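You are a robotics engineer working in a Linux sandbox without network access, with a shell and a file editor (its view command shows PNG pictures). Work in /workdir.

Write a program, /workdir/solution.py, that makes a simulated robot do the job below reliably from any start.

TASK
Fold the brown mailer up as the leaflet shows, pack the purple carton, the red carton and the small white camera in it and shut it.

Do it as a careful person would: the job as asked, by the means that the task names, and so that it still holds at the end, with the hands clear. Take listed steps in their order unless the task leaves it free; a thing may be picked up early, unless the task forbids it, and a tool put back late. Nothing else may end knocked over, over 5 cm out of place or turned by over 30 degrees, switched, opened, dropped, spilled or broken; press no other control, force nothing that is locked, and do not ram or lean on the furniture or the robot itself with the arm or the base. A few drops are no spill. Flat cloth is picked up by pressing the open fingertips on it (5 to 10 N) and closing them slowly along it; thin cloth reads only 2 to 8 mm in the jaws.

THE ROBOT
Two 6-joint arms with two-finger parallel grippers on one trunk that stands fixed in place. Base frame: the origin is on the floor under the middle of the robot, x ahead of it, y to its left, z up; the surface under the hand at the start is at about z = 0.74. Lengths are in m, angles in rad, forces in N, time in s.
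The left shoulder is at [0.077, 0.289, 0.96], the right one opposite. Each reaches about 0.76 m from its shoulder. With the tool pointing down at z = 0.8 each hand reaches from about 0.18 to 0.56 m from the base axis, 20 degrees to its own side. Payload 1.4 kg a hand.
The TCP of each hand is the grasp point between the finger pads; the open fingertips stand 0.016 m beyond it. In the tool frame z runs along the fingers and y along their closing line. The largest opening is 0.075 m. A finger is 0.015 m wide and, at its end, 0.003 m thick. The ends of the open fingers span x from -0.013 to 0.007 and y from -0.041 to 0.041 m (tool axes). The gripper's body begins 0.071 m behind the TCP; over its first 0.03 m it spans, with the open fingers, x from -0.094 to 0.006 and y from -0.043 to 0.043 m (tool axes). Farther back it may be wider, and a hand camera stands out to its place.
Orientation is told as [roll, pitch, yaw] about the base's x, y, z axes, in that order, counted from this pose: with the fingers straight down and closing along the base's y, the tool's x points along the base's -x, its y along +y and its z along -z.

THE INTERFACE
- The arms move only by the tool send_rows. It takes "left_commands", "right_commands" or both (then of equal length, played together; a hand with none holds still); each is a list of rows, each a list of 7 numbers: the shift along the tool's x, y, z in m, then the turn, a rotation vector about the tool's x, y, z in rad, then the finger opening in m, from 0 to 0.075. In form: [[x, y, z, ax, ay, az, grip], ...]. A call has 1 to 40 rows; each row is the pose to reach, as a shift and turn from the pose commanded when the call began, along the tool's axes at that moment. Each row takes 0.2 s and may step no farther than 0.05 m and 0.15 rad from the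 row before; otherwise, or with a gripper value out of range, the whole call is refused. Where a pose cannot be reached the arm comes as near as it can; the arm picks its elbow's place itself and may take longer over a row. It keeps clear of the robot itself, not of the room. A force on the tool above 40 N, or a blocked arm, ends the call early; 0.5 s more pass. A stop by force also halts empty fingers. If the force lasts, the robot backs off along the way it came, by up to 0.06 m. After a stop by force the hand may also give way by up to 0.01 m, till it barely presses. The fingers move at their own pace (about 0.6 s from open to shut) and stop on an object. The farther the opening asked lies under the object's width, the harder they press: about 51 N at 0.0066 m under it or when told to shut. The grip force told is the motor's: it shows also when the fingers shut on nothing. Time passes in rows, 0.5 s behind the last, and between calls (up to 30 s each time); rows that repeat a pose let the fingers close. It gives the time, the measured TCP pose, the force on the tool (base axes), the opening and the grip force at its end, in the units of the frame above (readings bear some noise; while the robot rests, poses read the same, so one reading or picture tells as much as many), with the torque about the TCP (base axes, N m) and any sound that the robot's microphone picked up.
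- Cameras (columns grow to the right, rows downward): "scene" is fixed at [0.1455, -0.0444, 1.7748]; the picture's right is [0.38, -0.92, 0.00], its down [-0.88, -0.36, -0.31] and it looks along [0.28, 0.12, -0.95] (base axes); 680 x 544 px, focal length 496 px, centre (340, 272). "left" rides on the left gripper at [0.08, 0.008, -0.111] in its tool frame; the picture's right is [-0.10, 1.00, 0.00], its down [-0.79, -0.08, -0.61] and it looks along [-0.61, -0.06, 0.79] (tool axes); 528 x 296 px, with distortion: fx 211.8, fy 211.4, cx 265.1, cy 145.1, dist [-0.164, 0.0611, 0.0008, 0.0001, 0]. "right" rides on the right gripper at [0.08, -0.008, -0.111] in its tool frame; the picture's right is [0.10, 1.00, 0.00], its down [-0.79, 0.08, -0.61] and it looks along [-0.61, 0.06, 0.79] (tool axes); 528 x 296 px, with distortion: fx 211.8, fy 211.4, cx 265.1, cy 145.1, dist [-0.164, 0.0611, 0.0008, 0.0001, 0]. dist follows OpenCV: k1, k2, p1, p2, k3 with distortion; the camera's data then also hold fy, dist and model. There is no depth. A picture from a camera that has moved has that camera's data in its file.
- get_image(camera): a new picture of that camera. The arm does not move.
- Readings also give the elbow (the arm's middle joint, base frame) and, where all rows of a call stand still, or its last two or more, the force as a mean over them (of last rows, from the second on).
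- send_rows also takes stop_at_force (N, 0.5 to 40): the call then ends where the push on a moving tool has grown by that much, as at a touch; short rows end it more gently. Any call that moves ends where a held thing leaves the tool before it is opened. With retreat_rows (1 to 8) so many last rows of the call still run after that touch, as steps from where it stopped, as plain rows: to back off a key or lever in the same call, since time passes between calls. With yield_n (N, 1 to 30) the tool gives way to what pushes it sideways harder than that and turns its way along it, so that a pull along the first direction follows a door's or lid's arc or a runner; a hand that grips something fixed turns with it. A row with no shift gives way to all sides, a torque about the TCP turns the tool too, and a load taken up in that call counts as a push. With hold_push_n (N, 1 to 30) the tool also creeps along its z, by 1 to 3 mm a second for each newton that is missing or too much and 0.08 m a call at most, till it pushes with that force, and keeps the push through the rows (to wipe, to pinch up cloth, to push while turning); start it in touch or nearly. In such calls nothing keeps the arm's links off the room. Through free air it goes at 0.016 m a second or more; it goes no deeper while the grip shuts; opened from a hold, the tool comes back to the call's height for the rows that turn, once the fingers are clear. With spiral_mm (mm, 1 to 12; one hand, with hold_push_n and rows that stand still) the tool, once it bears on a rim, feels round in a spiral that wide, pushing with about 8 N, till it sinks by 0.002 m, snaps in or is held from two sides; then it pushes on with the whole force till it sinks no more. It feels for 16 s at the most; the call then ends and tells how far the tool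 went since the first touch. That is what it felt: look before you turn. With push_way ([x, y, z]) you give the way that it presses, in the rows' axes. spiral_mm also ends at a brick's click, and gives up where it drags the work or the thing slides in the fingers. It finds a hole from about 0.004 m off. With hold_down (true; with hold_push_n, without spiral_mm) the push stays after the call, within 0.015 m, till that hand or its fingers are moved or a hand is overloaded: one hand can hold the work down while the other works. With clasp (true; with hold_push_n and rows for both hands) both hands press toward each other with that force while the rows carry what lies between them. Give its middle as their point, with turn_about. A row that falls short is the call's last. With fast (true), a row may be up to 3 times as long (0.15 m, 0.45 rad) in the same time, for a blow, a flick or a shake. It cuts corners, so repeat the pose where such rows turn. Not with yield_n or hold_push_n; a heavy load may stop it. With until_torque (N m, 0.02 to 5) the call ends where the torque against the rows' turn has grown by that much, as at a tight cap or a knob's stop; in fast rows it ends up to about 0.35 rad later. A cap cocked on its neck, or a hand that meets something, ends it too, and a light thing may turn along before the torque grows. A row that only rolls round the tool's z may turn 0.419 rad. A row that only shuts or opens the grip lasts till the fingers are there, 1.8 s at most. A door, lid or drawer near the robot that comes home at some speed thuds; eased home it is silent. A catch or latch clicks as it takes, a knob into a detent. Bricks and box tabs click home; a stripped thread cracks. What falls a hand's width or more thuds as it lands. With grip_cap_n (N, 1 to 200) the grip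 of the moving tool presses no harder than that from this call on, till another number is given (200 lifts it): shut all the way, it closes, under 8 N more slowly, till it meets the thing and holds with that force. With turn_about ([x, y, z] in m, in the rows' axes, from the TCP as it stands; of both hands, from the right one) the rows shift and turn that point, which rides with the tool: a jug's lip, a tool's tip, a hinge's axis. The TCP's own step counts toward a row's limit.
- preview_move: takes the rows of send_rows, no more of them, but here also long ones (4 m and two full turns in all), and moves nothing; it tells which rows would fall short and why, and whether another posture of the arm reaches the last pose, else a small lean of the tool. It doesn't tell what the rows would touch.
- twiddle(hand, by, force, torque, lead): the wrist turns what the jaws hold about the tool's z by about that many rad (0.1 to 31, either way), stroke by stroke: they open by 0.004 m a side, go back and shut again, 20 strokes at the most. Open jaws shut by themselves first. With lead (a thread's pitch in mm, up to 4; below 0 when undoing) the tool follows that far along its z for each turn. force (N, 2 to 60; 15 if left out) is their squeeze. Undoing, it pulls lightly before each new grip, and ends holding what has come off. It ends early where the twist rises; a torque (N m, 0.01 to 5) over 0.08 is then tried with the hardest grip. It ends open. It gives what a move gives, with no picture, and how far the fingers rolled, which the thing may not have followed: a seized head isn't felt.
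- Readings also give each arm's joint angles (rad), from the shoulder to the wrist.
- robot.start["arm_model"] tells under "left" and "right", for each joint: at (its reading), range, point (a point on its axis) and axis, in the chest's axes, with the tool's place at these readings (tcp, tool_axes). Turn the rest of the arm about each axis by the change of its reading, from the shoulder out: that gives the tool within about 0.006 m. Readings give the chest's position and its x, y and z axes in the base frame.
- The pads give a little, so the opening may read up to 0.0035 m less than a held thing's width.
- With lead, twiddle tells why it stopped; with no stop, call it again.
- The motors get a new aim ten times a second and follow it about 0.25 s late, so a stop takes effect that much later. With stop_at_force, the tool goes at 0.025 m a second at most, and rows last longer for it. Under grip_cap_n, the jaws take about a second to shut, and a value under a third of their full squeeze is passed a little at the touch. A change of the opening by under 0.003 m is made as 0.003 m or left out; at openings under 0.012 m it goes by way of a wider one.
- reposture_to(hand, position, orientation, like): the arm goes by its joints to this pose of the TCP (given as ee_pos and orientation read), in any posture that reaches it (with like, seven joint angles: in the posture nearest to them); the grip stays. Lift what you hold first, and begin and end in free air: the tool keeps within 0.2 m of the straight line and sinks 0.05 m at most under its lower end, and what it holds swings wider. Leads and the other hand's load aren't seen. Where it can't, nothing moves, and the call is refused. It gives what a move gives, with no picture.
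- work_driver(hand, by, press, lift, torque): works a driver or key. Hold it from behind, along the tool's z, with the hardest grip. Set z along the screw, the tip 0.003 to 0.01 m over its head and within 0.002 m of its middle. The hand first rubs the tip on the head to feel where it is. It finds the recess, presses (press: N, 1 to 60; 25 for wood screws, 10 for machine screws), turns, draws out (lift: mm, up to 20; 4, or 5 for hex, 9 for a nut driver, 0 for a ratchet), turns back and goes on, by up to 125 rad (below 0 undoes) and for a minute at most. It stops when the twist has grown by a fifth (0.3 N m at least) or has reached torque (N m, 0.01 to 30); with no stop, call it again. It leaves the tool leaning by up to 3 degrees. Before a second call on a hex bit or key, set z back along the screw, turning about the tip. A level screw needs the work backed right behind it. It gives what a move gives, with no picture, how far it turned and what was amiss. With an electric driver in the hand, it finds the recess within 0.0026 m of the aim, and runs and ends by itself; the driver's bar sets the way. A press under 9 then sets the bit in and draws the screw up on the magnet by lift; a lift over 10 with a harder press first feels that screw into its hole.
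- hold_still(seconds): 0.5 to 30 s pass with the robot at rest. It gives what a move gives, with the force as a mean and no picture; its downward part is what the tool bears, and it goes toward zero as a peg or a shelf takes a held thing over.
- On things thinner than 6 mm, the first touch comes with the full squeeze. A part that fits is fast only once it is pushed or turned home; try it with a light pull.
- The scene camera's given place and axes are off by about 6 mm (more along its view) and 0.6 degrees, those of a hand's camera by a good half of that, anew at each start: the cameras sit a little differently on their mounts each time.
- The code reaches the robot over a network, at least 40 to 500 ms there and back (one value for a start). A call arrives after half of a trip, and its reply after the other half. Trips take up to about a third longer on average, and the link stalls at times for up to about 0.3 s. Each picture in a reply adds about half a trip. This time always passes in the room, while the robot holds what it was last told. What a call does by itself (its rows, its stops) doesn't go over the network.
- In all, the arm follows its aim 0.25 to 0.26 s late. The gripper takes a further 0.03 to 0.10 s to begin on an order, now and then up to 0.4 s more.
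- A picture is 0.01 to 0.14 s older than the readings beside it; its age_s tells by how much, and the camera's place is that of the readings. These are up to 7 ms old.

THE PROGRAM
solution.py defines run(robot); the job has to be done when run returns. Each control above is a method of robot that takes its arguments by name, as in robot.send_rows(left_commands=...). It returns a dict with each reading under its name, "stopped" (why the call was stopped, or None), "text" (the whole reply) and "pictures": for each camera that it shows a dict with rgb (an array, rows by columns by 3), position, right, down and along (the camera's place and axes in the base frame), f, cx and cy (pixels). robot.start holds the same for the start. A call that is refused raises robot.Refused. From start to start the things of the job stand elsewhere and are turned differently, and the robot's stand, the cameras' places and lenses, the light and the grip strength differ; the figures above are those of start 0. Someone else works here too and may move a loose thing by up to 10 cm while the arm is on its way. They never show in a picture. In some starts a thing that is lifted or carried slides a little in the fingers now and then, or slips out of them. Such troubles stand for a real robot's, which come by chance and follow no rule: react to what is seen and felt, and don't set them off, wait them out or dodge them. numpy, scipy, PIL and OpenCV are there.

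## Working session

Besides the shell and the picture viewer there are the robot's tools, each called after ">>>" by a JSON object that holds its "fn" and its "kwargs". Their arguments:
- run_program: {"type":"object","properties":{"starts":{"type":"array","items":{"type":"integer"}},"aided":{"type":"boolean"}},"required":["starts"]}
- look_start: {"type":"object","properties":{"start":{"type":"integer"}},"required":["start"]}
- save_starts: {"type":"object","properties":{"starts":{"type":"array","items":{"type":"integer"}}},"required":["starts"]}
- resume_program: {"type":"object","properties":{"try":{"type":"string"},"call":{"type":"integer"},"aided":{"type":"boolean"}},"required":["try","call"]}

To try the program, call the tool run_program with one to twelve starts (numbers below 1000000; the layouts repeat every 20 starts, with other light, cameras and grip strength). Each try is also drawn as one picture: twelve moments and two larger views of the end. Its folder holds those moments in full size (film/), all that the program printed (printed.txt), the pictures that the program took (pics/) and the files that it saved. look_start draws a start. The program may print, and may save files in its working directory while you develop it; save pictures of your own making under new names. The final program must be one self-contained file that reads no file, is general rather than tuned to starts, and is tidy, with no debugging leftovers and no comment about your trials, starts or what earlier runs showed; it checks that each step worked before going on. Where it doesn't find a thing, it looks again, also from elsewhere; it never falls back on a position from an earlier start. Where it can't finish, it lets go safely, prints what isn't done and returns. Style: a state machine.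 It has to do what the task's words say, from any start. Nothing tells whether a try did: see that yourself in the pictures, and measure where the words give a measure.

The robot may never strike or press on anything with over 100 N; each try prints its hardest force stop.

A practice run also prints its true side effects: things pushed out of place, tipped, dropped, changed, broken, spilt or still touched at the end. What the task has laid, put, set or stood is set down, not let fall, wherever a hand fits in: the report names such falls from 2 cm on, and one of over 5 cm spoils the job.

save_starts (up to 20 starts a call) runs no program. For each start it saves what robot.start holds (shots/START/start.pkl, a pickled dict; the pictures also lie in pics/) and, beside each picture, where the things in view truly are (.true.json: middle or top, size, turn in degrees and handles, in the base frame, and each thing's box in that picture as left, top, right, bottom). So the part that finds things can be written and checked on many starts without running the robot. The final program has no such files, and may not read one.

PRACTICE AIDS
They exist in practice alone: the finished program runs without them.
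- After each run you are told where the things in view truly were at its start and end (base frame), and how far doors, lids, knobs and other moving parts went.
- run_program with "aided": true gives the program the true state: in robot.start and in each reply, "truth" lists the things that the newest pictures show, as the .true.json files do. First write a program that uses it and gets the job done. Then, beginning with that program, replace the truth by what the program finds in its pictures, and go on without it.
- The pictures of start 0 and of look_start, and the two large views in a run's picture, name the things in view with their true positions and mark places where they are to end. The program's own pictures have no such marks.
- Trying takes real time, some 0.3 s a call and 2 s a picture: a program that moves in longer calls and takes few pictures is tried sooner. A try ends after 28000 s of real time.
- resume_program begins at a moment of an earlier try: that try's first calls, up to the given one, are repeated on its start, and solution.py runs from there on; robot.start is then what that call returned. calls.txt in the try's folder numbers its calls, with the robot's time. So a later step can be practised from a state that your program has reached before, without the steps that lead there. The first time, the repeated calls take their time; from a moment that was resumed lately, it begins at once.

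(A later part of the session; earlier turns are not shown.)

View /workdir/tmp/a.png

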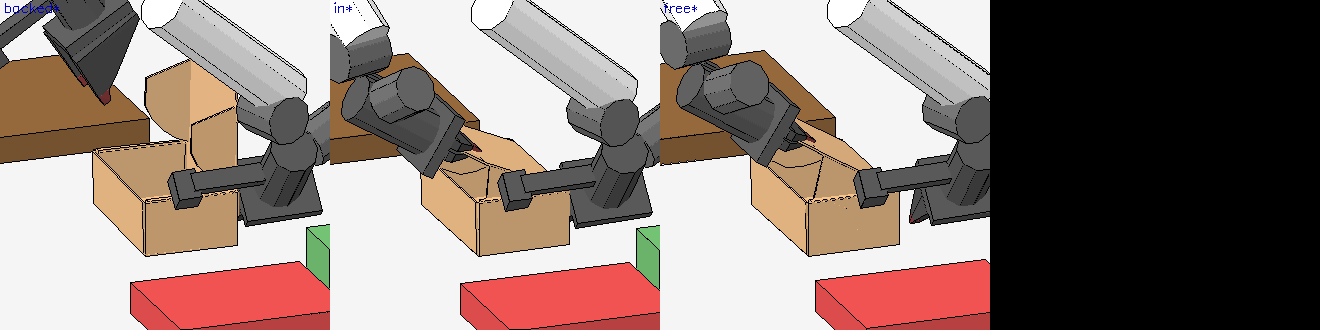

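```bash
cd /workdir && wc -l src/*.py dev/*.py | tail -60
```

```text
   112 src/a_base.py
   146 src/b_arms.py
    57 src/c_model.py
   195 src/d_calib.py
    85 src/e_cell.py
   327 src/f_steps.py
    94 src/g_pack.py
    85 src/h_lid.py
    92 dev/dbg.py
    17 dev/e1.py
    33 dev/e10.py
    38 dev/e11.py
    17 dev/e12.py
     6 dev/e13.py
    10 dev/e14.py
    10 dev/e15.py
    22 dev/e16.py
    11 dev/e17.py
     7 dev/e18.py
    14 dev/e19.py
    13 dev/e2.py
    10 dev/e20.py
    11 dev/e21.py
    58 dev/e22.py
    21 dev/e23.py
    14 dev/e24.py
    16 dev/e25.py
    12 dev/e26.py
    46 dev/e27.py
    26 dev/e28.py
    20 dev/e29.py
    37 dev/e3.py
    26 dev/e30.py
     1 dev/e31.py
    43 dev/e4.py
    22 dev/e5.py
    32 dev/e6.py
     6 dev/e7.py
    24 dev/e8.py
    27 dev/e9.py
    78 dev/fitflat.py
    16 dev/layouts.py
    28 dev/lib0.py
   118 dev/lib1.py
    33 dev/mailer.py
    28 dev/mont.py
    11 dev/r1.py
     3 dev/r2.py
     9 dev/r3.py
     8 dev/r4.py
   190 dev/rep.py
    47 dev/st.py
    18 dev/vis.py
  2430 total
```

```bash
cd /workdir && cat src/a_base.py src/b_arms.py src/c_model.py
```

```text
from itertools import product
from typing import NamedTuple, Sequence

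import cv2
import numpy as np
from scipy.ndimage import map_coordinates
from scipy.optimize import least_squares
from scipy.spatial.transform import Rotation

DEG = np.pi / 180
MM = 0.001
TABLE = 0.74
SIDES = {"left": 1, "right": -1}
DOWN = np.diag([-1.0, 1.0, -1.0])       # tool axes with the fingers straight down
JOINTS = [0, 1, 3, 4, 5, 6]             # the readings list a dummy joint at index 2


class Trouble(Exception):
    """A step did not work out."""


# ---------------------------------------------------------------- geometry

def rot(vector):
    return cv2.Rodrigues(np.asarray(vector, float))[0]


def rotvec(matrix):
    return Rotation.from_matrix(matrix).as_rotvec()


def rot_z(angle):
    return rot([0, 0, angle])


def unit(vector):
    vector = np.asarray(vector, float)
    return vector / np.linalg.norm(vector)


def pose(position=(0, 0, 0), axes=np.eye(3)):
    matrix = np.eye(4)
    matrix[:3, :3], matrix[:3, 3] = axes, position
    return matrix


def nudge(six):
    """The pose made of a shift and a rotation vector."""
    return pose(six[:3], rot(six[3:]))


def gap(a, b):
    """Shift and turn from pose a to pose b, in a's axes."""
    return np.r_[a[:3, :3].T @ (b[:3, 3] - a[:3, 3]), rotvec(a[:3, :3].T @ b[:3, :3])]


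def inverse(a):
    return pose(-a[:3, :3].T @ a[:3, 3], a[:3, :3].T)


def carry(a, points):
    return np.asarray(points, float) @ a[:3, :3].T + a[:3, 3]


def read_pose(reply, side):
    axes = Rotation.from_euler("xyz", reply[side + "_orientation"]).as_matrix() @ DOWN
    return pose(reply[side + "_ee_pos"], axes)


class Chain:
    """Kinematics of one arm."""

    def __init__(self, model, chest):
        self.at = np.array(model["at"])[JOINTS]
        self.range = np.array(model["range"])[JOINTS]
        self.points = np.array(model["point"])[JOINTS] + chest
        self.axes = np.array([unit(model["axis"][j]) for j in JOINTS])
        u, _, v = np.linalg.svd(np.array(model["tool_axes"]).T)
        self.tool = pose(np.array(model["tcp"]) + chest, u @ v)

    def links(self, q):
        frame, frames = np.eye(4), []
        for point, axis, angle in zip(self.points, self.axes, q - self.at):
            turn = rot(axis * angle)
            frame = frame @ pose(point - turn @ point, turn)
            frames.append(frame)
        return np.array(frames)

    def forward(self, q):
        return self.links(q)[-1] @ self.tool

    def jacobian(self, q):
        frames = self.links(q)
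        tool = frames[-1] @ self.tool
        axes = np.einsum("nij,nj->ni", frames[:, :3, :3], self.axes)
        points = np.einsum("nij,nj->ni", frames[:, :3, :3], self.points) + frames[:, :3, 3]
        return tool, np.vstack([np.cross(axes, tool[:3, 3] - points).T, axes.T])

    def solve(self, target, q):
        """Joint angles for a tool pose, found from q on; None if there are none."""
        q = np.array(q, float)
        for _ in range(60):
            tool, jac = self.jacobian(q)
            error = np.r_[target[:3, 3] - tool[:3, 3], tool[:3, :3] @ gap(tool, target)[3:]]
            if np.linalg.norm(error) < 1e-4:
                return q
            step = np.linalg.solve(jac.T @ jac + 1e-5 * np.eye(6), jac.T @ error)
            q += step * min(1, 0.4 / np.abs(step).max())
        return None

    def margin(self, q):
        return np.minimum(q - self.range[:, 0], self.range[:, 1] - q).min()


# ---------------------------------------------------------------- arms

FRICTION = np.array([0.005, 0.014, 0.010, 0.008, 0.008, 0.009])     # a motor trails its command by this
PLAY = np.array([0.0026, 0.0005, 0.0007, 0.0019, 0.0024, 0.0017])   # and the joint its motor by this
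STIFFNESS = np.array([80, 80, 80, 10, 10, 10]) / 1.1                # of the joints, in N m per rad


class Hand:
    """One arm, with what is known of the errors in its readings and of its friction."""

    def __init__(self, side, start):
        self.side, self.sign = side, SIDES[side]
        self.chain = Chain(start["arm_model"][side], np.array([0, 0, 0.96]))
        self.offset = np.zeros(6)       # true joint angles less their readings
        self.mount = np.zeros(6)        # error of the camera's given place
        self.heading = np.zeros(6)      # the way each joint last moved
        self.grip = 0.075
        self.push = np.zeros(6)         # the force and torque that the tool is told to exert
        self.read(start)
        self.command, self.aim = self.told, self.joints

    def read(self, reply):
        self.told = read_pose(reply, self.side)
        self.joints = np.array(reply[self.side + "_joint angles"])[JOINTS]
        self.force = np.array(reply[self.side + "_ft_force"])
        self.width = reply[self.side + "_grip_width"]

    def restart(self):
        """The command is now where the hand stands."""
        self.command, self.aim, self.heading, self.push = self.told, self.joints, np.zeros(6), np.zeros(6)

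    def bend(self, joints, heading):
        """What play, and the hand's weight on the wrist, add to the motors' angles."""
        frames = self.chain.links(joints)
        weight_at = 0.55 * carry(frames[4], self.chain.points[5]) + 0.45 * carry(frames[5] @ self.chain.tool, [-0.03, 0, -0.1])
        lever = weight_at - carry(frames[3], self.chain.points[3])
        torque = np.cross(lever, [0, 0, -15.0]) @ frames[3, :3, :3] @ self.chain.axes[3]
        return np.array([0, 0, 0, 0.011 * torque, 0, 0]) - PLAY * heading

    def true(self, joints, heading):
        return self.chain.forward(joints + self.bend(joints, heading) + self.offset)

    @property
    def pose(self):
        return self.true(self.joints, self.heading)

    @property
    def goal(self):
        return self.true(self.aim, self.heading)

    def reaches(self, target):
        q = self.chain.solve(target, self.aim)
        return q is not None and self.chain.margin(q - self.offset) > 0.08 and q[2] > 0.48      # the elbow is not yet straight

    def plan(self, targets):
        """Joint aims and commands for way points; a command leads its aim by the friction and the push."""
        heading, steps = self.heading, []
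        before = self.aim + self.bend(self.aim, heading) + self.offset
        for target, opening, push in targets:
            q = self.chain.solve(target, before)
            if q is None or self.chain.margin(q - self.offset) < 0.04:
                raise Trouble(f"the {self.side} hand cannot reach {target[:3, 3].round(3)}")
            heading = np.clip(heading + (q - before) / 0.002, -1, 1)
            aim, before = q - self.offset - self.bend(q, heading), q
            torque = self.chain.jacobian(q)[1].T @ push
            steps.append((aim, heading, self.chain.forward(aim + FRICTION * heading + torque / STIFFNESS), opening, push))
        return steps


class Arms:
    """Moves the hands along true poses in the base frame."""

    def __init__(self, robot):
        self.robot = robot
        self.hands = {side: Hand(side, robot.start) for side in SIDES}
        self.reply = robot.start
        self.clicks = 0

    def take(self, reply):
        self.reply = reply
        self.clicks += str(reply.get("heard")).count("click")
        for hand in self.hands.values():
            hand.read(reply)
        return reply

    def anchor(self, hand):
        """Make the commanded pose a known one. The hand must be in free air."""
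        here = hand.told
        angles = Rotation.from_matrix(here[:3, :3] @ DOWN).as_euler("xyz")
        self.take(self.robot.reposture_to(hand=hand.side, position=here[:3, 3].tolist(), orientation=angles.tolist()))
        hand.restart()
        hand.command = here

    def move(self, paths, speed=0.2, rest=0, tries=3, **options):
        """paths: hand -> list of (pose, opening, push). Returns why the move was stopped, or None."""
        legs = max(len(path) for path in paths.values())
        last = {hand: (hand.goal, hand.grip, hand.push) for hand in paths}
        rows = {hand: [] for hand in paths}
        for leg in range(legs):
            ends = {hand: path[min(leg, len(path) - 1)] for hand, path in paths.items()}
            spans = {hand: gap(last[hand][0], ends[hand][0]) for hand in paths}
            count = max(max(np.linalg.norm(span[:3]) / (0.2 * speed), np.linalg.norm(span[3:]) / min(0.13, 1.5 * speed))
                        for span in spans.values())
            count = max(count, *(np.linalg.norm(ends[hand][2] - last[hand][2]) / 4 for hand in paths))
            count = max(1, int(np.ceil(count - 0.02)))
            for hand, span in spans.items():
                start, opening, push = last[hand]
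                rows[hand] += [(start @ nudge(span * f), opening + f * (ends[hand][1] - opening), push + f * (ends[hand][2] - push))
                               for f in np.arange(1, count + 1) / count]
            last = ends
        plans = self.within_limits({hand: hand.plan(path) for hand, path in rows.items()})
        plans = {hand: plan + plan[-1:] * rest for hand, plan in plans.items()}
        for first in range(0, len(next(iter(plans.values()))), 40):
            commands = {}
            for hand, plan in plans.items():
                part = plan[first:first + 40]
                commands[hand.side + "_commands"] = [[*gap(hand.command, step[2]).tolist(), float(np.clip(step[3], 0, 0.075))]
                                                     for step in part]
                hand.aim, hand.heading, hand.command, hand.grip, hand.push = part[-1]
            reply = self.take(self.robot.send_rows(**commands, **options))
            stopped = reply["stopped"] or next((f"{key}: {reply[key]}" for key in reply if "out of reach" in key), None)
            if stopped:
                for hand in self.hands.values() if reply["stopped"] else plans:
                    hand.restart()
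                if "left the tool" in stopped and tries > 1:       # card that gives way in the jaws is taken for a loss
                    return self.move({hand: path[-1:] for hand, path in paths.items()}, speed, rest, tries - 1, **options)
                return stopped
        return None

    def look(self, camera):
        return View(self.robot.get_image(camera=camera)["pictures"][camera], self.hands.get(camera))

    @staticmethod
    def within_limits(plans):
        """Split the rows that step farther than a row may."""
        result = {hand: [] for hand in plans}
        before = {hand: hand.command for hand in plans}
        for steps in zip(*plans.values()):
            spans = [gap(before[hand], step[2]) for hand, step in zip(plans, steps)]
            count = 1 + int(max(max(np.linalg.norm(s[:3]) / 0.049, np.linalg.norm(s[3:]) / 0.148) for s in spans))
            for hand, (aim, heading, command, *others), span in zip(plans, steps, spans):
                result[hand] += [(aim, heading, before[hand] @ nudge(span * (i + 1) / count), *others) for i in range(count)]
                before[hand] = command
        return result


# ---------------------------------------------------------------- the mailer

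CARD = 2.6      # thickness; the mailer's measures are in mm


def corner(centre, radius, first, last):
    return [(centre[0] + radius * np.cos(a), centre[1] + radius * np.sin(a)) for a in np.radians(np.linspace(first, last, 5))]


def cut_panels():
    """The flat blank: u runs towards the lid, v to the left.

    Each panel has its parent, a point and the axis of its crease, and an outline that starts with the crease.
    """
    panels = {
        "base": (None, (0, 0), (0, 0), [(-61.5, -103.5), (61.5, -103.5), (61.5, 103.5), (-61.5, 103.5)]),
        "front": ("base", (-61.5, 0), (0, 1),
                  [(-61.5, -99.7), (-61.5, 99.7), (-132, 99.7), *corner((-132, 0), 10, 90, -90), (-132, -99.7)]),
        "back": ("base", (61.5, 0), (0, -1), [(61.5, 99.7), (61.5, -99.7), (132.5, -99.7), (132.5, 99.7)]),
        "lid": ("back", (132.5, 0), (0, -1), [(132.5, 92), (132.5, -92), (252, -92), (252, 92)]),
        "tuck": ("lid", (252, 0), (0, -1),
                 [(252, 88), (252, -88), *corner((297, -68), 20, -90, 0), *corner((297, 68), 20, 0, 90)]),
    }
    for side, sign in SIDES.items():
        for name, parent, crease, outline in [
            ("front ear", "front", 99.7, [(-130.5, 99.7), (-64.5, 99.7), (-64.5, 156), (-116, 156), (-130.5, 130)]),
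            ("back ear", "back", 99.7, [(64.5, 99.7), (130.5, 99.7), (130.5, 130), (116, 156), (64.5, 156)]),
            ("outer", "base", 103.5, [(-61.5, 103.5), (61.5, 103.5), (61.5, 174.5), (-61.5, 174.5)]),
            ("top", side + " outer", 174.5, [(-58, 174.5), (58, 174.5), (58, 181.5), (-58, 181.5)]),
            ("inner", side + " top", 181.5, [(-58, 181.5), (58, 181.5), (56, 250), (-56, 250)]),
            ("wing", "lid", 92, [(134, 92), (245, 92), (225, 153), (187, 153), (168, 143), (152, 128), (140, 111)]),
        ]:
            outline = [(u, sign * v) for u, v in outline]
            if sign < 0:
                outline = outline[1::-1] + outline[:1:-1]
            panels[f"{side} {name}"] = (parent, (0, sign * crease), (sign, 0), outline)
    return {name: (parent, np.array([*point, CARD / 2]) * MM, np.array([*axis, 0.0]), np.array(outline) * MM)
            for name, (parent, point, axis, outline) in panels.items()}


PANELS = cut_panels()


def panel_frames(base, angles):
    """For each panel, the pose that takes it from its place in the flat blank to the base frame."""
    frames = {"base": base}
    for name, (parent, point, axis, _) in PANELS.items():
        if parent:
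            turn = rot(axis * angles.get(name, 0.0) * DEG)
            frames[name] = frames[parent] @ pose(point - turn @ point, turn)
    return frames


def on_table(x, y, yaw):
    return pose([x, y, TABLE], rot_z(yaw))
```

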